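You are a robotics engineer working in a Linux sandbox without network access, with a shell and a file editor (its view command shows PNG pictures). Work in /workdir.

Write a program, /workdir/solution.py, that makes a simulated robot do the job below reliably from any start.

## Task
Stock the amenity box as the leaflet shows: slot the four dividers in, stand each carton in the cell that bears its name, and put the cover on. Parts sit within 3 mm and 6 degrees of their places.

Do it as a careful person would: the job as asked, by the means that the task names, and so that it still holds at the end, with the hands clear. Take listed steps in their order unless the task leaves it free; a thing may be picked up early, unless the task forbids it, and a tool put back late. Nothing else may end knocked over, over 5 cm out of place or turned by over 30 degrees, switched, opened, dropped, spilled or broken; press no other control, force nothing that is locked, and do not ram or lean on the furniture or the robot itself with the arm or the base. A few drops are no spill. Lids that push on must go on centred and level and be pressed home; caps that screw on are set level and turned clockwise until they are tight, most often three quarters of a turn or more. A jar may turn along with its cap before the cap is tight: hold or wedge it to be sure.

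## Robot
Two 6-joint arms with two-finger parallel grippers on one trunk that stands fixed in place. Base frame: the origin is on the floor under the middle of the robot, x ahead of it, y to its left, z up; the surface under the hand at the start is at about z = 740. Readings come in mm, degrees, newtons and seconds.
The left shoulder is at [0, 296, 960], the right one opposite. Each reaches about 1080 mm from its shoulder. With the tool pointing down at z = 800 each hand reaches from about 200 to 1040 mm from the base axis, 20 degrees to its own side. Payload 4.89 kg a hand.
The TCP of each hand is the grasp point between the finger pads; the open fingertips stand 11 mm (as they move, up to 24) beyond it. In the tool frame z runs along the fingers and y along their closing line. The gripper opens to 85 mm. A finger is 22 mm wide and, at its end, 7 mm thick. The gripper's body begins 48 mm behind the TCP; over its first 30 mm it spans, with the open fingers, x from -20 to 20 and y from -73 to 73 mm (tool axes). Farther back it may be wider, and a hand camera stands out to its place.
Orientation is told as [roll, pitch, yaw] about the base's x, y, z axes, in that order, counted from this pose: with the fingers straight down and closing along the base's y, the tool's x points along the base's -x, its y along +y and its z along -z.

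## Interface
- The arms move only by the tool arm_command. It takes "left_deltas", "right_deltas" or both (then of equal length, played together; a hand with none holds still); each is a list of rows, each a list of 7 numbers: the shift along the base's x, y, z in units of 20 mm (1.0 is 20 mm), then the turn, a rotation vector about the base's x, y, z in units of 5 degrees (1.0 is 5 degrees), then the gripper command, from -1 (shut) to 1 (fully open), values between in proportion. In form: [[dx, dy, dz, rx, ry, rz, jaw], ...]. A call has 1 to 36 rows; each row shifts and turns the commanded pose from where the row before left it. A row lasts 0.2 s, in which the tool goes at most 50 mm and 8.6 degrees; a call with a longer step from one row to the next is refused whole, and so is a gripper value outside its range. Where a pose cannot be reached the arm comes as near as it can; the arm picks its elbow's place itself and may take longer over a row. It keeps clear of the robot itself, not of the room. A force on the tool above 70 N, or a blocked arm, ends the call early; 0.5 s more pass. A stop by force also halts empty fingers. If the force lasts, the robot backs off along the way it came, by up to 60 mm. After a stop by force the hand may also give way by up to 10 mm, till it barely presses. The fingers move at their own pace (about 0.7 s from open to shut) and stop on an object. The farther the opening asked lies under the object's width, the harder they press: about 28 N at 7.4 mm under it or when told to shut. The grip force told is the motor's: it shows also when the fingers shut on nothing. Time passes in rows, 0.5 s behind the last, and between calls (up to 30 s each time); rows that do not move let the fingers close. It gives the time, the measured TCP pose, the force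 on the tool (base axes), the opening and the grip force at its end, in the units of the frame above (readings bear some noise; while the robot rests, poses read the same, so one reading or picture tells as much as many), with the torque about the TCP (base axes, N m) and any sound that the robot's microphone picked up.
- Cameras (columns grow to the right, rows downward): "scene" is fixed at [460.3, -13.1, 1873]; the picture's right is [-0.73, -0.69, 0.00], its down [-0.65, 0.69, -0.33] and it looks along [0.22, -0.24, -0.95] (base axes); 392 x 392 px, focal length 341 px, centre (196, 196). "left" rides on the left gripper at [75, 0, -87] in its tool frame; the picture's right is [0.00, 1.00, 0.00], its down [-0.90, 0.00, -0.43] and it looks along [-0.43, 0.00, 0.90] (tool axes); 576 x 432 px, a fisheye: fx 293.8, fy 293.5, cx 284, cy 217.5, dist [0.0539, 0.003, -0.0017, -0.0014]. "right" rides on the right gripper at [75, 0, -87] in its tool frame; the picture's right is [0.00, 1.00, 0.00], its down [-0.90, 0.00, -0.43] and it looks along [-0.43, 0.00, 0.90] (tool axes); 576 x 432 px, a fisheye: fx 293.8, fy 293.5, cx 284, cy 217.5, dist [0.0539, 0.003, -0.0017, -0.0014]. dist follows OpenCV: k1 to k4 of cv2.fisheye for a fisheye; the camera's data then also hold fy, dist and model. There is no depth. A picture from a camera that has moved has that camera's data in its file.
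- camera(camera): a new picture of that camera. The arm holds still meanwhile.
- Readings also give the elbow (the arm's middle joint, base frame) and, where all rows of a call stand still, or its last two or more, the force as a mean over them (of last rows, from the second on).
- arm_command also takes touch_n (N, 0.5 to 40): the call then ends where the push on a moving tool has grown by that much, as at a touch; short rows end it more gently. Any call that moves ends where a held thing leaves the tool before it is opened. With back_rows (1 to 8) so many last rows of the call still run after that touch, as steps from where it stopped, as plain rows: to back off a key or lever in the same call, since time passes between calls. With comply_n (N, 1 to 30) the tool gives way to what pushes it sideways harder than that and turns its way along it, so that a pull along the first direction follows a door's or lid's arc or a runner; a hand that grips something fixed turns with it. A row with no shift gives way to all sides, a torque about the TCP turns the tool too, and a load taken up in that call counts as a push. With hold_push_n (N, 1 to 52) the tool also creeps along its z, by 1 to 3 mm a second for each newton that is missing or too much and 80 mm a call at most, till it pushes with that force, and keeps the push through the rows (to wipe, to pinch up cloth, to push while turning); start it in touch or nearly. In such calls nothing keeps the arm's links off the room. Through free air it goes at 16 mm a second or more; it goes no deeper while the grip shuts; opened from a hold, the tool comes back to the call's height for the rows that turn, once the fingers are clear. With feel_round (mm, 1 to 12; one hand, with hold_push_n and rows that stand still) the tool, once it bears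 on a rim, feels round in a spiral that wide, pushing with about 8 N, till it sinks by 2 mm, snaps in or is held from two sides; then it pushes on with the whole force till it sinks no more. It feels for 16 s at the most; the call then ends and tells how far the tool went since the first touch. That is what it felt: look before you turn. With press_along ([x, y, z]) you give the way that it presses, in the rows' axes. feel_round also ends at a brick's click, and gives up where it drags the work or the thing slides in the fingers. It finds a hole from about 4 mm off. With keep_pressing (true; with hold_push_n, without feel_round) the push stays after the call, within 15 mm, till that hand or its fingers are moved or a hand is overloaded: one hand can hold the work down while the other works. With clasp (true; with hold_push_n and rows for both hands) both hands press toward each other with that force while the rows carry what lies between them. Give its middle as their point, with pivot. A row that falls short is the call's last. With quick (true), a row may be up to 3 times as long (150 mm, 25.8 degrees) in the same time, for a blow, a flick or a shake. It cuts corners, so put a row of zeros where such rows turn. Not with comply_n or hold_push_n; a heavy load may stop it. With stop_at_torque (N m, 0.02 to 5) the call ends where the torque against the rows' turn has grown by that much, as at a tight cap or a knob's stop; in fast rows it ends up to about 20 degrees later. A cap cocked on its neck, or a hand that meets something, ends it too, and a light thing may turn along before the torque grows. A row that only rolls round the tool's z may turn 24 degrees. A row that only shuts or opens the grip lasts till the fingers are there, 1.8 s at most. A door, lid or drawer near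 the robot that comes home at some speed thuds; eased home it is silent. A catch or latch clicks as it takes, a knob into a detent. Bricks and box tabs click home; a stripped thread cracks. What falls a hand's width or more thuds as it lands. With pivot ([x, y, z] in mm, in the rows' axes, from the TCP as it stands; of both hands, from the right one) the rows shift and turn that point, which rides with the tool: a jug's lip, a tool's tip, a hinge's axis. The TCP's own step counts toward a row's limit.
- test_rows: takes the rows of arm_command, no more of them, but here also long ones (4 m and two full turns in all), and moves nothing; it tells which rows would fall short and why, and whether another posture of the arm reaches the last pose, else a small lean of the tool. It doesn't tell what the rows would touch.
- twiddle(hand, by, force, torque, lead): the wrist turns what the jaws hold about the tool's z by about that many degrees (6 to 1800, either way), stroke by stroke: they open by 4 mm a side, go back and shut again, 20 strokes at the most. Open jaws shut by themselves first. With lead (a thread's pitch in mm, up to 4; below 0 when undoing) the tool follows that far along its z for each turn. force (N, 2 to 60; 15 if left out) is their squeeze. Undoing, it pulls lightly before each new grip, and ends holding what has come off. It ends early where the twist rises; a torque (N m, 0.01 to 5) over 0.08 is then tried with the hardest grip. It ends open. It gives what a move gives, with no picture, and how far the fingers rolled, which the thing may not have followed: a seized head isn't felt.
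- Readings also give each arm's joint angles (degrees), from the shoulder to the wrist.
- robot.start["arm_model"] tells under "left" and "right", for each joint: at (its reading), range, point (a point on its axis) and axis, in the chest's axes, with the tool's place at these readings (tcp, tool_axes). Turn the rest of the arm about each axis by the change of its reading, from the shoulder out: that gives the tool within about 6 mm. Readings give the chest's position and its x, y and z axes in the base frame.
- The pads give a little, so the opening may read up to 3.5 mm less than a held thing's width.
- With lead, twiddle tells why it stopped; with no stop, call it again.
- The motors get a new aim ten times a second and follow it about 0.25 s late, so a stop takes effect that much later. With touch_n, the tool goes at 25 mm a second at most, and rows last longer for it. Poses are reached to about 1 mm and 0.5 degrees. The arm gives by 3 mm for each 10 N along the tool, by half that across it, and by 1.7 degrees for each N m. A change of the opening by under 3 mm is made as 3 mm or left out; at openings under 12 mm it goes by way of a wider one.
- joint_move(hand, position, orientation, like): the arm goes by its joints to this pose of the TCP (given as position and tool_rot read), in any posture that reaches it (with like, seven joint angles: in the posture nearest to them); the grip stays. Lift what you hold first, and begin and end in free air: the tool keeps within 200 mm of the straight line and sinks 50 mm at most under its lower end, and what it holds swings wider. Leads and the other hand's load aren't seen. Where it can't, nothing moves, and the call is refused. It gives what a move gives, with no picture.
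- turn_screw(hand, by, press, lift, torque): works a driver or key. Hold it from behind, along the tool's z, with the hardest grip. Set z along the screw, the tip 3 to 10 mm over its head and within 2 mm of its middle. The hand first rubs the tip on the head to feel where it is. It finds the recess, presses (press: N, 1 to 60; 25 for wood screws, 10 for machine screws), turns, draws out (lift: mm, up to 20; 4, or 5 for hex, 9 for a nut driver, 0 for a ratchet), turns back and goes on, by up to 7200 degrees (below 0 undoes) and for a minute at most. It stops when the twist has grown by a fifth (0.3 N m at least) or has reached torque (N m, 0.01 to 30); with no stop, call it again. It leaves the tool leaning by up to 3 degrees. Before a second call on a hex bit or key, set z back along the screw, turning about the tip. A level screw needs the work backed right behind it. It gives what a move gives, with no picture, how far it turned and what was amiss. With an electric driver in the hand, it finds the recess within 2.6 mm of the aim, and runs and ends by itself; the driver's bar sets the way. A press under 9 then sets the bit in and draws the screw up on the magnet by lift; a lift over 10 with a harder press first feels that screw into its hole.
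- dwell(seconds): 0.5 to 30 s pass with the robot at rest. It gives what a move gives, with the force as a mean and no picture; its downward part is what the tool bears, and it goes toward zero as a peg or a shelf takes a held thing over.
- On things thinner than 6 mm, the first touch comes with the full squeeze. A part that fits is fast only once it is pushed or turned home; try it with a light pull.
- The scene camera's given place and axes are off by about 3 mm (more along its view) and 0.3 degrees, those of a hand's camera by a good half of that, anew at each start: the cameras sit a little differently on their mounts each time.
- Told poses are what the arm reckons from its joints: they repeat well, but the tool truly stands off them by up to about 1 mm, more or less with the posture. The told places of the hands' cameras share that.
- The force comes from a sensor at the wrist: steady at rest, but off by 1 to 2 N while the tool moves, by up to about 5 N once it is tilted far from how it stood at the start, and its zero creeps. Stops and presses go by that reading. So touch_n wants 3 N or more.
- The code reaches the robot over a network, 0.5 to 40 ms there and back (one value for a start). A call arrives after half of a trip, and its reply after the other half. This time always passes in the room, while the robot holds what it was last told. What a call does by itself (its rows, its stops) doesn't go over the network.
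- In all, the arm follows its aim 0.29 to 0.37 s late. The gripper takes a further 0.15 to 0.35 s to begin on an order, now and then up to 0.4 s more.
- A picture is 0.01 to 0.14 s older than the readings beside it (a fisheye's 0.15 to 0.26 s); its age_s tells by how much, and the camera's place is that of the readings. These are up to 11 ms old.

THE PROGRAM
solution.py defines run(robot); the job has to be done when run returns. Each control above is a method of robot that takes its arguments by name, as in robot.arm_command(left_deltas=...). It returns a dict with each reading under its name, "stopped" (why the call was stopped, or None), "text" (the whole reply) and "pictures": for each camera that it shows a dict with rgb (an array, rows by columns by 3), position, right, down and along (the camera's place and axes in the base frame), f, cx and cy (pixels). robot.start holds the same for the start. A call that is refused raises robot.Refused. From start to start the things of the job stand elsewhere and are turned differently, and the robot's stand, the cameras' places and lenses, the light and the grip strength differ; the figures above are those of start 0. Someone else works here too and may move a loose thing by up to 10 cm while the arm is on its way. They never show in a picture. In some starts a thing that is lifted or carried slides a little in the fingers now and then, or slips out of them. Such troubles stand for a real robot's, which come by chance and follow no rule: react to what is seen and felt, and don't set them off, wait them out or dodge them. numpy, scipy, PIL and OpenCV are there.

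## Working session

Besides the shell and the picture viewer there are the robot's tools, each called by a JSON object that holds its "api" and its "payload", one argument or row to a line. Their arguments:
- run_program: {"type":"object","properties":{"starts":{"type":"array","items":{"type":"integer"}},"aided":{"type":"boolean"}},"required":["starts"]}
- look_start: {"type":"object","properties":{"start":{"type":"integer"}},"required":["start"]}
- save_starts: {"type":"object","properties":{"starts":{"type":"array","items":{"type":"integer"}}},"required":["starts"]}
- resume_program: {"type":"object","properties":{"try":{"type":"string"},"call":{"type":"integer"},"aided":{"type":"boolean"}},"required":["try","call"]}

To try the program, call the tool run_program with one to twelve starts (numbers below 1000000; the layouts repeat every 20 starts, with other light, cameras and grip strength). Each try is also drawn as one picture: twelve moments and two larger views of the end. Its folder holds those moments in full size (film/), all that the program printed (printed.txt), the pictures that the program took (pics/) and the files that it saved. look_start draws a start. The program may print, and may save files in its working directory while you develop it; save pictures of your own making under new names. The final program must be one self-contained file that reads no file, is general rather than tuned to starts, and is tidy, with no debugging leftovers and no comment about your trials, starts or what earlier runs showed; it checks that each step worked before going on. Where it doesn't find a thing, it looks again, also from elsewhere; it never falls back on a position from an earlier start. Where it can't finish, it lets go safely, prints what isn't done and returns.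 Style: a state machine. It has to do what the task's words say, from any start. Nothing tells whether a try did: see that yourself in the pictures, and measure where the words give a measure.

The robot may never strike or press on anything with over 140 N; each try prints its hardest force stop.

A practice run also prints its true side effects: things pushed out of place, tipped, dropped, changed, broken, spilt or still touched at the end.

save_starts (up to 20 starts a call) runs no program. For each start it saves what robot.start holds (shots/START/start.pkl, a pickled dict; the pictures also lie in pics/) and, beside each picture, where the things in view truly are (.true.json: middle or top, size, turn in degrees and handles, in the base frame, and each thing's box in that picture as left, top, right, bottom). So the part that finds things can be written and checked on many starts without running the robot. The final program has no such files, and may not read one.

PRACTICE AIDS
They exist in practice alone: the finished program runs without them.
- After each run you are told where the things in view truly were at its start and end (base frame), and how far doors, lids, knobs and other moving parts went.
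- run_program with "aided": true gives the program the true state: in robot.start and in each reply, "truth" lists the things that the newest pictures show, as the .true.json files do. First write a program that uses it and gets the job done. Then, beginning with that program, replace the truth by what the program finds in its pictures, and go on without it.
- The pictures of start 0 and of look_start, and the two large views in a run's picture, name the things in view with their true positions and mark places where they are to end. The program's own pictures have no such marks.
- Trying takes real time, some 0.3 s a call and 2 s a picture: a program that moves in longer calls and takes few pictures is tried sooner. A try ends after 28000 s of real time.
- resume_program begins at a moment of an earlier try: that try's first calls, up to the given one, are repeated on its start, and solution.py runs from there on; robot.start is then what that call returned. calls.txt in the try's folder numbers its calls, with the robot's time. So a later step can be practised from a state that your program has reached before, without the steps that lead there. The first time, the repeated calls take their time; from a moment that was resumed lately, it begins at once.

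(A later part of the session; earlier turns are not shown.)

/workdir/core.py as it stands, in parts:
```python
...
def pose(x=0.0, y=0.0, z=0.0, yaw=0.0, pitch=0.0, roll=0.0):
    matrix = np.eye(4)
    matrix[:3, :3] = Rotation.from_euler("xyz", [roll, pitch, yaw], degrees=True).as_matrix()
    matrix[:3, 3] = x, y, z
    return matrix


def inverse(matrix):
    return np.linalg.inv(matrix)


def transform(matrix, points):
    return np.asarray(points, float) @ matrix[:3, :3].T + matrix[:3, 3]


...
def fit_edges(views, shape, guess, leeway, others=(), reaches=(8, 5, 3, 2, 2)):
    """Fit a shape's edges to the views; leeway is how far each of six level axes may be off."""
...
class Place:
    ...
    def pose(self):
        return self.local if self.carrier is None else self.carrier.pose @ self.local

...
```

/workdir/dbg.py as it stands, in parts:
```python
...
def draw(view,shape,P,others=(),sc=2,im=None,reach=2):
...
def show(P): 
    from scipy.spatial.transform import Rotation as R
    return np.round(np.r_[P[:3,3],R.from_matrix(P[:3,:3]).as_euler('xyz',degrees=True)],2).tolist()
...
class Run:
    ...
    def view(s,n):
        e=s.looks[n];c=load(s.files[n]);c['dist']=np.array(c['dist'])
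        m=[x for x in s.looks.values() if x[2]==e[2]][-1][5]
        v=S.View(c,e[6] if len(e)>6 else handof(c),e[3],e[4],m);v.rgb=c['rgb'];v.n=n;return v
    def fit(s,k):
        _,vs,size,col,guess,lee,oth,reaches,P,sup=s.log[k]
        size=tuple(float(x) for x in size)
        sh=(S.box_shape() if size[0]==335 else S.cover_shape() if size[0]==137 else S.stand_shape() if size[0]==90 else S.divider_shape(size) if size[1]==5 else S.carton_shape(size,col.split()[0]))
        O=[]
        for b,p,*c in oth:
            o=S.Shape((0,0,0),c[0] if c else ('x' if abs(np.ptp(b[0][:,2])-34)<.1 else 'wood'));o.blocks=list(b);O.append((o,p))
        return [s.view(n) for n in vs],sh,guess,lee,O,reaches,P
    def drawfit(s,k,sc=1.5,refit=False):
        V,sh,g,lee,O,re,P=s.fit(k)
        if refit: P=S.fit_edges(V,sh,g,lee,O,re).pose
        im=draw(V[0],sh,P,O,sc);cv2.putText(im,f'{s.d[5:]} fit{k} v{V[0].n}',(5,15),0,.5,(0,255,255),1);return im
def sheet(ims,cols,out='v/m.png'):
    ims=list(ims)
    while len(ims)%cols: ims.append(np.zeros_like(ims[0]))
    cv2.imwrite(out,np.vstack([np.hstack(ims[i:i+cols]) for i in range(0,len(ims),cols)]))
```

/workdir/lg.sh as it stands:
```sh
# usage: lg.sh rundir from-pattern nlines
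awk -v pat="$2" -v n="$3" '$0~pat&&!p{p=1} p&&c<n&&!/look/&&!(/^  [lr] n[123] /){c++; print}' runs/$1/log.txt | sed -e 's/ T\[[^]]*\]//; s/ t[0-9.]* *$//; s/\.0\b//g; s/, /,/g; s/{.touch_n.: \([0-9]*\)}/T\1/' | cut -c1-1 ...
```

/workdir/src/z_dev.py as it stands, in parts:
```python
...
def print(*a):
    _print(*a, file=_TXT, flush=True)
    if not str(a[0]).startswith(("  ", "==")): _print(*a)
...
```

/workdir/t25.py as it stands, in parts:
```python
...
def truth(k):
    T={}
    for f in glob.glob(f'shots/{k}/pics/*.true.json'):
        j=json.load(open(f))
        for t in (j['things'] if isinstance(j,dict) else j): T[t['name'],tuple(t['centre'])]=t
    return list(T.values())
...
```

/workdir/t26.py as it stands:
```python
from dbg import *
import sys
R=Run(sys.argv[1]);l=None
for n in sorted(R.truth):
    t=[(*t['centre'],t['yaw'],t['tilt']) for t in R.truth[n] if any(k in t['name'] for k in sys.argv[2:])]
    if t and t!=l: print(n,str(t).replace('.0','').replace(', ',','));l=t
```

```bash
cd /workdir; sh lg.sh 024_start38 "on_approach comb" 28 | cut -c1-135; grep -A34 -m1 "on_choose first short" runs/024_start22/log.txt | tail -19 | grep -v -E "look|truth"| sed -e 's/ t[0-9.]* *$//; s/\.0\b//g; s/, /,/g; s/{.touch_n.: \([0-9]*\)}/T\1/' | cut -c1-135
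```

```text
== on_approach comb carton -> GRASP
  r n9 T6 -> 791.5 -425.4 787.5 -86.9 -0.4 -0.2 F[-0.2,1.1,0.1] w36 g0
  r n4  -> 791.4 -425.4 787.4 -86.9 -0.4 -0.2 F[-0.3,1.3,0.5] w21.6 g12
  r n7  -> 791.7 -425.4 837 -86.9 -0.4 -0.2 F[0.1,0.8,-0.5] w21.6 g11.9
== on_grasp comb carton -> CARRY
  r n14  -> 801.1 -110 837.4 -89.4 -0.2 -0.1 F[-0.2,0.5,-0.3] w21.6 g11.8
  truth [([766,-111,755],-89,0),([801,-111,807],-89,0)]
  held True at 800.8 -107.2 806.9 90.5 2 0.1 d [2.4,0.3,0.5,-0,1.8,-0.1]
  fit#303 v[36] 335 wood sup 0.87 n260 at 766.2 -111.6 738.8 -89.3 -0.1 -0.1 d [0.7,0.4,-1.2,-0.1,-0.1,-0] sx 0.16
== on_carry comb carton -> INSERT
  r n30 T5 -> 802.6 -114.3 805.2 -89.3 1.3 0.2 F[0.4,0.4,1.4] w21.6 g12.2 t399.1 STOP
  r n6  -> 803.5 -114.4 836.5 -89.3 1.7 -0.1 F[-0.1,0.7,-0.1] w21.6 g12.1
== on_insert comb carton -> CARRY
  r n4  -> 803.5 -114.4 836.5 -89.3 1.7 -0.1 F[-0.2,0.3,-0.4] w21.6 g11.8
  truth [([766,-111,755],-89,0),([803,-116,807],-89,8)]
  held True at 803.3 -109.1 804.2 90.7 7.1 0.1 d [1.8,0.1,-1.3,-0,8.8,0]
  fit#321 v[37] 335 wood sup 0.86 n265 at 766.3 -111.3 739 -89.3 -0.1 -0 d [-0.3,0,-1,-0,-0.1,0] sx 0.17
== on_carry comb carton -> INSERT
  r n30 T5 -> 803 -119.8 804.3 -89.2 8.6 0 F[-0.5,1,1.4] w21.6 g12.2 t408.9 STOP
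  r n6  -> 803.3 -120.3 837.7 -89.3 8.7 -0 F[-0.6,0.3,-0.6] w21.6 g11.9
== on_insert comb carton -> SET_DOWN
  r n11  -> 793.2 -435.9 837.4 -86.8 8.4 0 F[0,0,-0.1] w21.6 g11.7
  r n28 T5 -> 793.4 -436.2 785.3 -86.8 8.7 0 F[-0.1,0.6,1] w21.6 g12.1 t420.1 STOP
  r n4  -> 793.4 -436.3 785.3 -86.8 8.7 0 F[-0.4,0.6,-0.1] w36 g0.1
  r n5  -> 793.4 -436.3 825.1 -86.8 8.7 0 F[0.3,0.8,-0.3] w36 g0
== on_set_down comb carton -> CHOOSE
== on_choose shoe sponge carton -> CHECK
  r n18  -> 802.5 11.3 836.1 -89.6 -0.7 -0.1 F[-0.1,0,0.3] w85.2 g0.1
== on_grasp first short divider -> CARRY
  l n10  -> 747.6 -33.6 836.6 -0.7 0 0 F[0.4,0.6,-0.1] T[-0.07,0.05,0] w4.8 g35
  held True at 743.4 -33.6 812.9 -0.7 -0.1 0 d [-4.2,-0.1,1.3,0,-0.1,-0]
  fit#109 v[15] 335 wood sup 0.72 n370 at 779.9 -88.9 738.8 -90.6 0.1 0.1 d [-1.1,0.1,-1.2,0.1,0.1,-0] sx 0.13
  fit#110 v[15] 335 wood sup 0.72 n370 at 779.9 -88.9 738.8 -90.6 0.1 0.1 d [-1.1,0.1,-1.2,0.1,0.1,-0] sx 0.13
  fit#111 v[15] 335 wood sup 0.22 n102 at 785.5 -88.9 738.8 -90.6 0.1 0 d [-1.1,-3.2,-1.2,0,0.1,0] sx 0.16
  fit#112 v[15] 335 wood sup 0.72 n372 at 779.9 -88.8 738.8 -90.6 0.1 0.1 d [-1.1,9.1,-1.2,0.1,0.1,0] sx 0.12
  fit#113 v[15] 335 wood sup 0.70 n358 at 781.3 -90.1 737 -90.7 -0 0 d [-8.9,1.6,-3,0,-0,-0.1] sx 0.31
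  fit#114 v[15] 335 wood sup 0.72 n371 at 779.9 -88.8 738.8 -90.7 0.1 0.1 d [7.9,0.1,-1.2,0.1,0.1,-0] sx 0.13
== on_carry first short divider -> SLOT
  l n2  -> 783.3 -1.9 835.1 -0.7 -5.8 -0.2 F[0,0.1,0.1] T[-0.03,0,0] w4.8 g35.4
  l n2  -> 782.3 -2.9 834.4 -0.7 -5.8 -0.1 F[-0.6,-0.6,-0.7] T[0.09,-0.08,0.01] w4.8 g35
  l n2  -> 783.1 -2 834.5 -0.7 -5.8 -0.1 F[0.5,-0.6,-0.6] T[0.08,0.09,0.02] w4.8 g34.9
  l n16 T12 -> 783 -2.5 804 -0.7 -5.8 -0.1 F[-0.3,0.2,-0.4] T[-0.05,-0.04,0.02] w4.8 g35.5
  l n2  -> 780.4 -2.3 804 -0.7 -5.8 -0.1 F[-0.1,0,0.3] T[0,0.01,0] w4.8 g35.4
  l n17  -> 783.6 -2.7 800.8 -0.6 -0.1 0 F[-2.1,-0.3,5.6] T[0.06,-0.19,0.02] w4.8 g35.2
  l n3  -> 784 -2.4 796.9 -0.7 0 0 F[-5.8,0,8.2] T[0.05,-0.17,0.01] w4.8 g35.6
```

```bash
cd /workdir; cat > t27.py <<'E'
from dbg import *
import sys
# draw the best held fit of a view: t27.py RUN view...
R=Run(sys.argv[1]);ims=[]
for n in map(int,sys.argv[2:]):
    K=[k for k,e in enumerate(R.log) if e[0]=='fit' and e[1]==[n] and e[7][0]==6]
    res=[]
    for k in K:
        V,sh,g,lee,O,re,P=R.fit(k);f=S.fit_edges(V,sh,g,lee,O,re);res.append((f.count,k))
        print(k,'sup %.2f n%d sx %.2f'%(f.support,f.count,f.spread[0]),show(f.pose))
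    ims.append(R.drawfit(max(res)[1],1.6))
sheet(ims,len(ims))
E
python3 t27.py 024_start38 36; python3 t26.py 024_start38 comb | head -3
```

```text
288 sup 0.66 n77 sx 0.59 [801.0, -127.57, 789.1, 0.09, 0.92, 90.56]
289 sup 0.66 n79 sx 0.50 [800.99, -125.67, 789.05, 0.09, 0.84, 90.57]
290 sup 0.67 n82 sx 0.42 [800.96, -122.16, 788.95, 0.09, 0.8, 90.57]
291 sup 0.65 n81 sx 0.51 [800.93, -120.69, 789.06, 0.09, 0.81, 90.57]
292 sup 0.63 n79 sx 0.49 [800.92, -119.42, 789.06, 0.09, 0.88, 90.56]
293 sup 0.93 n100 sx 0.17 [800.86, -111.76, 788.79, 0.09, 0.52, 90.56]
294 sup 0.93 n100 sx 0.17 [800.85, -111.75, 788.79, 0.09, 0.52, 90.56]
295 sup 0.93 n100 sx 0.17 [800.86, -111.74, 788.79, 0.09, 0.5, 90.57]
296 sup 0.94 n101 sx 0.16 [800.74, -107.78, 789.93, 0.08, 1.99, 90.49]
297 sup 0.74 n79 sx 0.51 [800.79, -104.53, 788.75, 0.09, 0.64, 90.58]
298 sup 0.72 n76 sx 6.00 [800.75, -101.2, 788.81, 0.09, 0.67, 90.57]
299 sup 0.71 n77 sx 0.45 [800.71, -97.51, 788.66, 0.09, 0.57, 90.57]
300 sup 0.70 n74 sx 0.45 [800.69, -95.73, 788.69, 0.09, 0.59, 90.57]
301 sup 0.69 n74 sx 0.43 [800.66, -91.75, 788.62, 0.09, 0.55, 90.58]
302 sup 0.68 n73 sx 0.43 [800.64, -89.11, 788.66, 0.09, 0.62, 90.57]
0 [(793,-427,757,-87,0)]
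36 [(801,-111,807,-89,0)]
37 [(803,-116,807,-89,8)]
```

View /workdir/v/m.png

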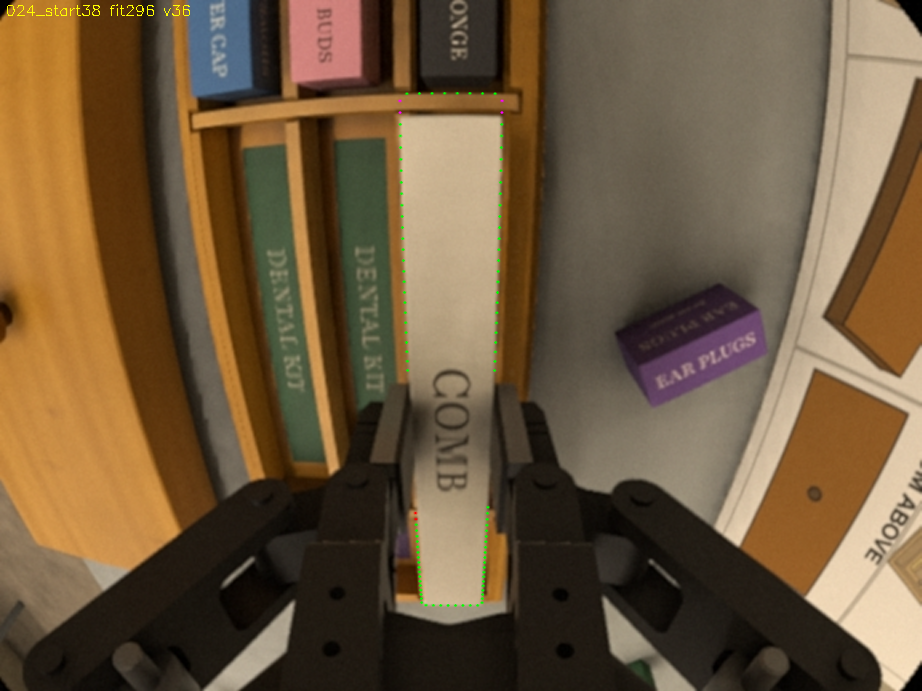

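```bash
cd /workdir; cat > t28.py <<'E'
# margin between the best held fit and the best different one
from dbg import *
import sys,collections
from multiprocessing import Pool
def job(d):
    R=Run(d);G=collections.defaultdict(list);out=[]
    for k,e in enumerate(R.log):
        if e[0]=='fit' and e[7][0]==6: G[e[1][0]].append(k)
    for n,K in G.items():
        V,sh,g,lee,O,re,P=R.fit(K[0]);F=[S.fit_edges(V,sh,R.log[k][4],lee,O,re) for k in K]
        F=[f for f in F if f.support>0.55 and f.spread[0]<1]
        name='%s%d'%(sh.colour,sh.size[0])
        if not F: out.append((name,-99,0,0,d[5:],n));continue
        c=lambda f:S.transform(f.pose,(0,0,sh.size[2]/2))
        T=[t['centre'] for t in R.truth.get(n,[])];t=min(T,key=lambda t:np.linalg.norm(t-c(F[0])+[0,0,0]))
        b=max(F,key=lambda f:f.count);o=[f.count for f in F if np.linalg.norm(c(f)-c(b))>1.5]
        out.append((name,b.count-max(o,default=0),b.support,np.linalg.norm((c(b)-t)[:2]),d[5:],n))
    return out
A=sum(Pool(2).map(job,sorted(sum([glob.glob('runs/'+a+'*') for a in sys.argv[1:]],[]))),[])
for name in sorted({a[0] for a in A}):
    B=sorted([a for a in A if a[0]==name],key=lambda a:a[1])
    print(name,len(B),'margin med %d'%np.median([b[1] for b in B]),'sup min %.2f'%min(b[2] for b in B if b[2]),[(b[1],round(float(b[3]),1),b[4][:3]+b[4][9:],b[5]) for b in B[:4]])
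E
time python3 t28.py 024 022_start3 022_start2 022_start16
```

```text
black55 20 margin med 39 sup min 0.73 [(3, 0.6, '02432', 28), (4, 0.9, '02424', 27), (6, 1.3, '02233', 22), (7, 0.8, '02229', 23)]
blue55 20 margin med 45 sup min 0.67 [(-99, 0.0, '02222', 32), (14, 1.1, '02223', 42), (16, 0.3, '02432', 36), (35, 1.0, '02222', 35)]
green160 44 margin med 17 sup min 0.62 [(3, 1.3, '02230', 56), (4, 0.1, '02232', 38), (4, 2.0, '02232', 42), (4, 4.5, '02237', 48)]
pink55 21 margin med 41 sup min 0.62 [(11, 1.0, '02232', 26), (14, 0.5, '02222', 28), (31, 0.7, '02233', 26), (38, 1.2, '02238', 38)]
purple55 19 margin med 43 sup min 0.73 [(38, 1.2, '02238', 82), (39, 0.7, '02230', 68), (40, 0.6, '02235', 59), (40, 1.0, '02432', 56)]
red55 21 margin med 41 sup min 0.60 [(5, 1.1, '02232', 50), (6, 0.9, '02235', 55), (10, 0.7, '02237', 57), (14, 0.3, '02424', 51)]
white160 20 margin med 5 sup min 0.88 [(0, 2.1, '02231', 34), (1, 0.2, '02216', 34), (1, 1.1, '02430', 34), (1, 0.6, '02433', 36)]
wood113 44 margin med 6 sup min 0.75 [(0, 7.3, '02237', 25), (0, 7.5, '02422', 21), (0, 0.8, '02433', 16), (1, 0.9, '02237', 14)]
wood137 18 margin med 45 sup min 0.66 [(1, 1.7, '02231', 58), (3, 0.4, '02229', 61), (5, 0.7, '02237', 69), (18, 1.4, '02238', 118)]
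wood311 39 margin med 83 sup min 0.78 [(1, 17.7, '02229', 10), (4, 0.9, '02229', 6), (72, 1.9, '02223', 18), (76, 2.5, '02223', 17)]
yellow55 23 margin med 44 sup min 0.77 [(7, 0.1, '02234', 55), (12, 0.5, '02432', 60), (16, 0.6, '02238', 114), (40, 0.5, '02430', 54)]
real	0m26.693s
user	0m45.843s
sys	0m0.620s
```

```bash
cd /workdir; cat > t27.py <<'E'
from dbg import *
import sys
# draw the best held fit of views: t27.py RUN:view ...
ims=[]
for a in sys.argv[1:]:
    r,n=a.split(':');R=Run(r);n=int(n)
    K=[k for k,e in enumerate(R.log) if e[0]=='fit' and e[1]==[n] and e[7][0]==6]
    res=[]
    for k in K:
        V,sh,g,lee,O,re,P=R.fit(k);f=S.fit_edges(V,sh,g,lee,O,re);res.append((f.count*(f.spread[0]<1),k,f))
    _,k,f=max(res,key=lambda r:r[:2]);raw=cv2.resize(V[0].rgb[:,:,::-1],None,fx=2,fy=2,interpolation=cv2.INTER_CUBIC)
    im=draw(V[0],sh,f.pose,O,2)[:800,440:700].copy();cv2.putText(im,a,(5,15),0,.5,(0,255,255),1);ims.append(im)
    print(a,[(r[0],round(float(S.transform(S.inverse(V[0].hand),r[2].pose[:3,3])[0]),1)) for r in res])
sheet(ims,len(ims))
E
python3 t27.py 022_start37:48 022_start37:25 024_start22:21 022_start29:10 024_start32:28
```

```text
022_start37:48 [(np.int64(81), 16.0), (np.int64(88), 14.3), (np.int64(91), 12.0), (np.int64(90), 8.5), (np.int64(94), 7.6), (np.int64(104), 5.0), (np.int64(100), 0.6), (np.int64(100), 0.6), (np.int64(0), 2.8), (np.int64(0), 2.5), (np.int64(0), -9.0), (np.int64(0), -12.0), (np.int64(0), -15.0), (np.int64(0), -18.0), (np.int64(0), -21.0)]
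022_start37:25 [(np.int64(0), -21.0), (np.int64(0), -18.0), (np.int64(0), -15.0), (np.int64(32), -11.1), (np.int64(36), -8.1), (np.int64(36), -8.1), (np.int64(0), -3.0), (np.int64(36), 0.2), (np.int64(36), 3.8), (np.int64(36), 3.8), (np.int64(0), 6.9), (np.int64(0), 7.3), (np.int64(0), 15.0), (np.int64(0), 18.0), (np.int64(0), 21.0)]
024_start22:21 [(np.int64(0), -22.6), (np.int64(0), -19.6), (np.int64(0), -16.6), (np.int64(0), -13.7), (np.int64(37), -9.3), (np.int64(0), -4.2), (np.int64(0), -4.1), (np.int64(37), -1.4), (np.int64(28), 5.5), (np.int64(28), 5.6), (np.int64(28), 5.6), (np.int64(0), 7.3), (np.int64(0), 7.8), (np.int64(0), 16.0), (np.int64(0), 19.0)]
022_start29:10 [(np.int64(0), 49.0), (np.int64(83), 52.8), (np.int64(79), 55.9), (np.int64(82), 57.4), (np.int64(0), 61.0), (np.int64(0), 64.0), (np.int64(0), 67.0), (np.int64(81), 71.2), (np.int64(79), 71.9), (np.int64(0), 76.0), (np.int64(0), 79.0), (np.int64(0), 82.0), (np.int64(0), 85.0), (np.int64(0), 88.0), (np.int64(0), 91.0)]
024_start32:28 [(np.int64(18), 34.4), (np.int64(13), 29.1), (np.int64(0), 25.9), (np.int64(0), 15.9), (np.int64(0), 17.2), (np.int64(38), 10.9), (np.int64(31), 10.9), (np.int64(35), 9.3), (np.int64(35), 9.1), (np.int64(30), 4.0), (np.int64(27), 4.0), (np.int64(27), 3.9), (np.int64(0), -6.4), (np.int64(16), -7.7), (np.int64(13), -8.0)]
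```

View /workdir/v/m.png

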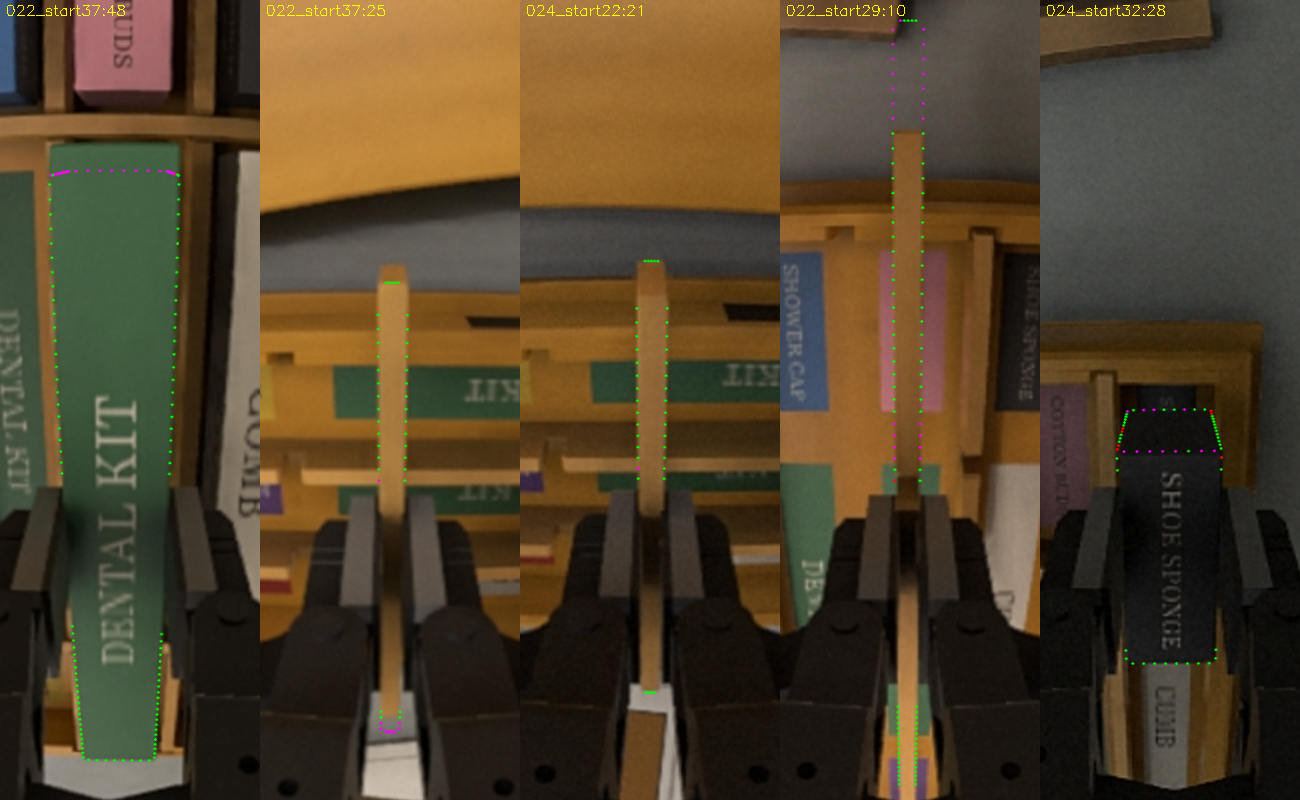

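```bash
cd /workdir && cat build.sh && wc -l src/*.py && cat src/a_kit.py src/b_shapes.py
```

```text
cat src/[a-m]_*.py > core.py
if [ "$1" = final ]; then cp core.py solution.py; elif [ "$1" = dev ]; then cat core.py src/z_dev.py $2 > solution.py; fi
  217 src/a_kit.py
  203 src/b_shapes.py
  351 src/c_see.py
  116 src/d_arm.py
  275 src/e_plan.py
  571 src/f_job.py
  106 src/z_dev.py
 1839 total
"""Stock the amenity box: four dividers, nine cartons and the cover, in the leaflet's order.

Lengths are in mm and angles in degrees; poses are 4 x 4 matrices in the base frame.
A hand's frame lies at its TCP, with z up from the fingertips, y along the closing line
and the camera on the -x side. A part's frame lies in the middle of its underside.
"""
import collections
import copy
import enum
import itertools

import cv2
import numpy as np
from scipy.spatial.transform import Rotation

# ---------------------------------------------------------------- the kit

TABLE_Z = 740.0
BASE_SIZE = (335.0, 137.0, 7.5)
WALL_OUTER = (322.2, 123.8)
WALL = 9.0
FLOOR = BASE_SIZE[2]
RIM = 29.5
RIM_CHAMFER = 2.0
ROW_PITCH = 37.0
END_COLUMN = 120.7
GROOVE_X = 86.6
GROOVE_Y = ROW_PITCH / 2
LONG_DIVIDER = (311.0, 5.0, 22.0)
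SHORT_DIVIDER = (113.0, 5.0, 22.0)
LONG_CARTON = (160.0, 22.0, 34.0)
SHORT_CARTON = (55.0, 22.0, 34.0)
LONG_LABEL = (150.0, 20.0)
SHORT_LABEL = (52.0, 20.0)
COVER_SIZE = (137.0, 335.0, 40.0)
KNOB_SIZE = (22.0, 22.0, 22.0)
STAND_SIZE = (90.0, 160.0, 13.0)
STAND_SEAT = 5.0
STAND_SLOTS = ((21.0, LONG_DIVIDER), (63.0, LONG_DIVIDER),
               (-63.0, SHORT_DIVIDER), (-21.0, SHORT_DIVIDER))
LEAFLET_WIDTH = 420.0
LEAFLET_HEIGHT = 268.0
LEAFLET_LEAN = 0.55

# name, colour of carton and label, column and row of the cell
CELLS = (("shoe sponge", "black", -1, 1), ("cotton buds", "pink", -1, 0),
         ("shower cap", "blue", -1, -1), ("comb", "white", 0, 1),
         ("dental kit", "green", 0, 0), ("dental kit", "green", 0, -1),
         ("hand cream", "red", 1, 1), ("ear plugs", "purple", 1, 0),
         ("sewing kit", "yellow", 1, -1))

# hue (direction of log R/G, log B/G against the grey table): middle, half span, least strength
HUES = {"wood": (-58, 17, 0.24), "yellow": (-82, 8, 0.40), "red": (-6, 15, 0.36),
        "pink": (17, 17, 0.20), "purple": (63, 22, 0.18), "blue": (133, 28, 0.20),
        "green": (-146, 28, 0.18)}

# ---------------------------------------------------------------- the robot

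CAMERA_PLACE = np.array([-75.0, 0.0, 87.5])
CAMERA_AXES = np.array([[0.0, 1.0, 0.0], [0.9028, 0.0, 0.4301], [0.4301, 0.0, -0.9028]])
FULL_OPENING = 85.2
ROW_UNITS = np.array([20.0, 20.0, 20.0, 5.0, 5.0, 5.0])
MAX_ROWS = 36
MAX_YAW = 128.0
MAX_TILT = 54.0
WRIST_HEIGHT = 242.0
WRIST_ASIDE = 134.0
WRIST_AHEAD = 100.0
ARM_LENGTH = 806.0

# ways round an obstacle: how far to rise above both ends, and how far to swing toward the robot
ROUTES = ((None, 0), (0, 0), (25, 0), (50, 0), (0, 80), (25, 80), (50, 160), (100, 160))

# shifts, along and across a part, that may bring it out of a tight spot
NUDGES = ((0, 12), (0, -12), (0, 25), (0, -25), (35, 0), (-35, 0), (60, 0), (-60, 0))


# ---------------------------------------------------------------- geometry

def pose(x=0.0, y=0.0, z=0.0, yaw=0.0, pitch=0.0, roll=0.0):
    matrix = np.eye(4)
    matrix[:3, :3] = Rotation.from_euler("xyz", [roll, pitch, yaw], degrees=True).as_matrix()
    matrix[:3, 3] = x, y, z
    return matrix


def inverse(matrix):
    return np.linalg.inv(matrix)


def transform(matrix, points):
    return np.asarray(points, float) @ matrix[:3, :3].T + matrix[:3, 3]


def raised(matrix, height):
    return pose(z=height) @ matrix


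def at_height(matrix, z):
    return raised(matrix, z - matrix[2, 3])


def yaw_of(matrix):
    return float(np.degrees(np.arctan2(matrix[1, 0], matrix[0, 0])))


def tilt_of(matrix):
    return float(np.degrees(np.arccos(np.clip(matrix[2, 2], -1.0, 1.0))))


def wrap(angle, period=360.0):
    return (angle + period / 2) % period - period / 2


def difference(goal, now):
    """The shift and the rotation vector (base axes) that take one pose to another."""
    turn = Rotation.from_matrix(goal[:3, :3] @ now[:3, :3].T).as_rotvec(degrees=True)
    return np.r_[goal[:3, 3] - now[:3, 3], turn]


def step_pose(step):
    """The pose that a shift and a rotation vector stand for."""
    matrix = pose(*step[:3])
    matrix[:3, :3] = Rotation.from_rotvec(step[3:], degrees=True).as_matrix()
    return matrix


def step_of(matrix):
    return difference(matrix, np.eye(4))


def angles_of(matrix):
    """Yaw, pitch and roll."""
    return Rotation.from_matrix(matrix[:3, :3]).as_euler("xyz", degrees=True)[::-1]


def levelled(matrix, z):
    return pose(matrix[0, 3], matrix[1, 3], z, yaw_of(matrix))


def slid(matrix, x, y=0.0):
    """A pose shifted level, along and across its own heading."""
    return pose(*(levelled(matrix, 0.0)[:3, :2] @ (x, y))) @ matrix


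def backed(hand, distance):
    """A hand's pose drawn back: as steeply upward as the plane of its pads allows."""
    way = np.array([0.0, 0.0, 1.0]) - hand[2, 1] * hand[:3, 1]
    return pose(*(distance * way / np.linalg.norm(way))) @ hand


def distance_of(one, other):
    return float(np.linalg.norm(one[:3, 3] - other[:3, 3]))


def between(start, goal, stride, turn):
    """Evenly spaced poses after the start, up to the goal."""
    first, last = (np.r_[matrix[:3, 3], angles_of(matrix)] for matrix in (start, goal))
    count = max(np.linalg.norm((last - first)[:3]) / stride,
                np.linalg.norm((last - first)[3:]) / turn)
    return [pose(*step) for step in np.linspace(first, last, max(1, int(np.ceil(count))) + 1)[1:]]


def ramp(value, low, high):
    return np.clip((value - low) / (high - low), 0.0, 1.0)


def block(size, x=0.0, y=0.0, z=0.0):
    """The low and the high corner of a cuboid that stands on the given point."""
    half = np.array([size[0] / 2, size[1] / 2, 0.0])
    foot = np.array([x, y, z])
    return np.array([foot - half, foot + half + [0.0, 0.0, size[2]]])


def corners(cuboid):
    return np.array(list(itertools.product(*cuboid.T)))


def bounds_of(points):
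    return np.array([points.min(0), points.max(0)])


def lattice(xs, ys):
    return [(x, y) for x in xs for y in ys]


def tip_reach(width):
    """How far the fingertips stand beyond the TCP at an opening."""
    return float(np.interp(width, [0, 21, 32, 43, 64, 85], [24, 24, 23.3, 22.1, 17.9, 11]))


def gripper_pieces(width):
    """Convex pieces (corner points, hand frame) that cover fingers, links and palm."""
    half, tip = width / 2, -tip_reach(width)
    finger = ((half, tip), (half + 8, tip), (half + 14, tip + 17), (half + 17, tip + 40),
              (half, tip + 40))
    links = ((half + 2, tip + 41), (half + 27, tip + 41), (9, 64), (9, 75), (74, 75), (74, 50))
    pieces = [corners(block((40, 80, 40), z=60))]
    for side in (-1, 1):
        for profile, depth in ((finger, 11.5), (links, 16.0)):
            pieces.append(np.array([(x, side * y, z) for x in (-depth, depth)
                                    for y, z in profile]))
    return pieces


def gripper_balls(width):
    """Balls (x, y, z, radius; hand frame) that stand for fingers, palm, camera and wrist."""
    half, tip = width / 2, -tip_reach(width)
    balls = [(0, 0, 85, 42), (*CAMERA_PLACE + (0, 0, 10), 30), (0, 0, 150, 50), (0, 0, 240, 70)]
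    for side in (-1, 1):
        balls += [(x, side * (half + 4.0), tip + 4, 4.0) for x in (-7, 0, 7)]
        balls += [(x, side * (half + 5.4), tip + 11, 5.4) for x in (-6, 0, 6)]
        balls += [(x, side * (half + 7.0), tip + 22, 7.0) for x in (-5, 5)]
        balls += [(0, side * (half + 15), tip + 46, 16), (0, side * 54, 62, 20)]
    return np.array(balls, float)


# ---------------------------------------------------------------- shapes

class Shape:
    """What a thing looks like: solid blocks, sampled edges, and a sketch for the search."""

    def __init__(self, size, colour, creases=False):
        self.size, self.colour = np.array(size), colour
        self.creases = creases      # whether edges between two lit faces are looked for
        self.blocks = []
        self.sketch = []
        self.marks = []             # (x, z) on its side faces where print or a notch shows
        self.windows = []           # level patches on it that are of another colour
        self.points = np.zeros((0, 3))
        self.along = np.zeros((0, 3))
        self.faces = np.zeros((0, 2, 3))
        self.colours = np.zeros(0, dtype=str)
        self.flat = np.zeros(0, dtype=bool)

    def add_edge(self, start, end, face, other_face, colour, flat=False):
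        """An edge between two faces; of a flat patch, the other face points out of it."""
        start, end = np.array(start, float), np.array(end, float)
        length = np.linalg.norm(end - start)
        count = max(5, int(length / 2.5))
        margin = min(1.5, length / 4) / length
        shares = np.linspace(margin, 1 - margin, count)[:, None]
        self.points = np.r_[self.points, start + shares * (end - start)]
        self.along = np.r_[self.along, np.tile((end - start) / length, (count, 1))]
        self.faces = np.r_[self.faces, np.tile([face, other_face], (count, 1, 1))]
        self.colours = np.r_[self.colours, [colour] * count]
        self.flat = np.r_[self.flat, [flat] * count]

    def add_patch(self, cuboid, colour, facing=2, high=1):
        """The outline of one face of a cuboid (its top, unless told), as a flat patch."""
        for axis, side in itertools.product({0, 1, 2} - {facing}, (0, 1)):
            ends = cuboid.copy()
            ends[:, facing], ends[:, axis] = cuboid[high, facing], cuboid[side, axis]
            self.add_edge(*ends, np.eye(3)[facing] * (2 * high - 1),
                          np.eye(3)[axis] * (2 * side - 1), colour, flat=True)

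    def add_outline(self, cuboid, colour):
        """The twelve edges of a cuboid."""
        for first, second in ((2, 0), (2, 1), (1, 0)):
            for one, two in itertools.product((0, 1), (0, 1)):
                ends = cuboid.copy()
                ends[:, first], ends[:, second] = cuboid[one, first], cuboid[two, second]
                self.add_edge(*ends, np.eye(3)[first] * (2 * one - 1),
                              np.eye(3)[second] * (2 * two - 1), colour)


def slab_sketch(size, colour, margin=7.0):
    """A cuboid from above: the colour on its top, and not around it."""
    length, width = size[0] / 2, size[1] / 2
    xs = np.linspace(-length + 4, length - 4, max(3, int(length / 12) + 2))
    ys = np.linspace(-width + 4, width - 4, max(3, int(width / 12) + 2))
    return [(colour, size[2], 1.0, lattice(xs, ys)),
            (colour, size[2], -0.6, lattice(xs, (-width - margin, width + margin))),
            (colour, size[2], -0.4, lattice((-length - margin, length + margin), ys))]


def fallen_sketch(size, colour):
    """A cuboid that may lie on something of its own colour: its edges count too."""
    length, width = size[0] / 2, size[1] / 2
    xs = np.linspace(-length + 4, length - 4, max(3, int(length / 12) + 2))
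    sketch = slab_sketch(size, colour) + [
        ("edge", size[2], 0.7, lattice(xs, (-width, width))),
        ("edge", size[2], 0.2, lattice((-length, length), (-width / 2, width / 2)))]
    if colour == "wood" and width > 8.0:
        sketch.append(("edge", size[2], -0.3, lattice(xs, [0.0])))
    return sketch


def carton_shape(size, colour):
    shape = Shape(size, colour, creases=True)
    shape.blocks = [block(size)]
    cues = {"white": "white lit", "black": "black dark"}.get(colour, colour)
    shape.add_outline(block(np.subtract(size, (0.4, 0.4, 0.0))), cues)
    shape.marks = lattice(np.arange(-22.0, 23.0), np.arange(19.0, 27.0))
    ring = np.array(size[:2]) / 2 + 18.0
    shape.sketch = slab_sketch(size, colour) + [
        ("table", 0.0, 0.3, lattice((-ring[0], 0, ring[0]), (-ring[1], ring[1]))
         + lattice((-ring[0], ring[0]), [0]))]
    return shape


def divider_shape(size):
    shape = Shape(size, "wood")
    shape.blocks = [block(size)]
    x, y, z = size[0] / 2, size[1] / 2, size[2]
    cues = "wood lit"
    for side in (-1, 1):
        shape.add_edge((-x, side * y, z), (x, side * y, z), (0, 0, 1), (0, side, 0), cues, True)
        shape.add_patch(block(size), cues, facing=1, high=max(side, 0))
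        for level, face in ((0.0, (0, 0, -1)), (z, (0, 0, 1))):
            shape.add_edge((side * x, -y, level), (side * x, y, level), face, (side, 0, 0), cues)
    notch, low = (GROOVE_X, 13.0) if size == LONG_DIVIDER else (GROOVE_Y, 2.0)
    xs = notch + np.arange(-6.0, 7.0)
    shape.marks = lattice(np.r_[-xs, xs], low + np.arange(8.0))
    return shape


def gripper_shape(width):
    """A whole hand, with its camera and wrist, as something to keep clear of."""
    shape = Shape((40.0, 146.0, 100.0), "black")
    shape.blocks = [bounds_of(piece) for piece in gripper_pieces(width)]
    shape.blocks += [block((90, 90, 200), z=100), block((60, 60, 60), *CAMERA_PLACE - (0, 0, 20))]
    return shape


def fingertips_shape():
    """The edges of the fully open fingers that stand out in the hand's own picture."""
    shape = Shape((22.0, 100.0, 36.0), "black")
    tip = -tip_reach(FULL_OPENING)
    for side in (-1, 1):
        y, inward = side * FULL_OPENING / 2, (0, -side, 0)
        shape.add_edge((-8.8, y, tip), (-8.8, y + side * 6, tip), (-1, 0, 0), (0, 0, -1), "black")
        shape.add_edge((-8, y, tip), (8, y, tip), inward, (0, 0, -1), "black")
        shape.add_edge((11, y, tip + 3), (11, y, tip + 33), inward, (1, 0, 0), "black")
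    return shape


def box_shape(dividers=()):
    """The box, with the dividers (size and seat) that stand in it."""
    shape = Shape((*BASE_SIZE[:2], RIM), "wood")
    shape.blocks = [block(BASE_SIZE)]
    for bevel, top in ((0.0, RIM - RIM_CHAMFER), (RIM_CHAMFER, RIM)):
        length, width = np.subtract(WALL_OUTER, 2 * bevel)
        wall, height = WALL - bevel, top - FLOOR
        for side in (-1, 1):
            shape.blocks += [block((length, wall, height), y=side * (width - wall) / 2, z=FLOOR),
                             block((wall, width, height), x=side * (length - wall) / 2, z=FLOOR)]
    shape.add_outline(block(BASE_SIZE), "wood")
    shape.add_outline(block((*WALL_OUTER, RIM - RIM_CHAMFER - FLOOR), z=FLOOR), "wood")
    for _, colour, column, row in CELLS:
        label = block((*(SHORT_LABEL if column else LONG_LABEL), 0.0),
                      column * END_COLUMN, row * ROW_PITCH, FLOOR)
        shape.add_patch(label, f"{colour} plain")
        shape.windows.append(label + [[2.0, 2.0, 0.0], [-2.0, -2.0, 0.0]])
    for size, seat in dividers:
        shape.add_patch(bounds_of(transform(seat, block(size))), "lit")
    return shape


def box_sketch(stocked):
    """The box from above, with cartons in the cells whose numbers are given."""
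    rim = (lattice(np.linspace(-150, 150, 9), (-57, 57)) + lattice((-156, 156), (-35, 0, 35)))
    around = (lattice(np.linspace(-150, 150, 7), (-82, 82)) + lattice((-182, 182), (-35, 0, 35)))
    sketch = [("wood", RIM, 0.4, rim), ("wood", FLOOR, -0.3, around)]
    for number, (_, colour, column, row) in enumerate(CELLS):
        xs = column * END_COLUMN + np.array((-15, 0, 15) if column else (-65, -45, 45, 65))
        height = FLOOR + (SHORT_CARTON[2] if number in stocked else 0.0)
        sketch.append((colour, height, 0.6 / len(CELLS),
                       lattice(xs, row * ROW_PITCH + np.array((-5, 5)))))
    return sketch


def cover_shape():
    shape = Shape(COVER_SIZE, "wood", creases=True)
    shape.blocks = [block(COVER_SIZE), block(KNOB_SIZE, z=COVER_SIZE[2])]
    shape.add_outline(block(COVER_SIZE), "wood")
    shape.sketch = slab_sketch(COVER_SIZE, "wood", margin=9.0)
    shape.sketch[0] = ("wood", COVER_SIZE[2], 1.0,
                       lattice(np.linspace(-63, 63, 7), np.linspace(-162, 162, 10)))
    return shape


def stand_shape():
    shape = Shape(STAND_SIZE, "wood")
    shape.blocks = [block(STAND_SIZE)]
    shape.add_outline(block(STAND_SIZE), "wood")
    return shape


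def stand_sketch(slots):
    """The stand from above, with dividers in the slots whose numbers are given."""
    top = STAND_SEAT + LONG_DIVIDER[2]
    sketch = [("wood", STAND_SIZE[2], 0.6, lattice((-39, 0, 39), np.linspace(-74, 74, 7))),
              ("wood", STAND_SIZE[2], -0.5, lattice((-30, 0, 30), (-92, 92))),
              ("wood", STAND_SIZE[2], -0.5, lattice((-54, 54), (-42, 0, 42)))]
    xs = np.r_[np.linspace(-150, -65, 5), np.linspace(65, 150, 5)]
    ys = [y for number, (y, size) in enumerate(STAND_SLOTS)
          if number in slots and size == LONG_DIVIDER]
    sketch.append(("wood", top - 5, 0.4, lattice(xs, ys)) if ys
                  else ("wood", STAND_SIZE[2], 0.4, lattice((-39, 39), (-74, -42, 0, 42, 74))))
    return sketch


def leaflet_shape():
    """The leaflet's frame lies in the middle of its lower edge; it leans back along +x."""
    shape = Shape((LEAFLET_HEIGHT * LEAFLET_LEAN, LEAFLET_WIDTH, LEAFLET_HEIGHT), "paper")
    half = LEAFLET_WIDTH / 2
    for z in np.arange(0.0, LEAFLET_HEIGHT, 30.0):
        front = z * LEAFLET_LEAN
        shape.blocks.append(np.array([[front, -half, z], [210.0, half, z + 30.0]]))
    ys = np.linspace(-half + 6, half - 6, 12)
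    shape.sketch = [("paper", 9.0, 0.4, lattice([6.0], ys)),
                    ("paper", 3.0, -0.5, lattice([-9.0], ys))]
    for z in (30.0, 70.0, 110.0):
        x = [z * LEAFLET_LEAN]
        shape.sketch += [("paper", z, 0.2, lattice(x, (-half + 5, -70, 70, half - 5))),
                         ("paper", z, -0.17, lattice(x, (-half - 12, half + 12)))]
    return shape
```

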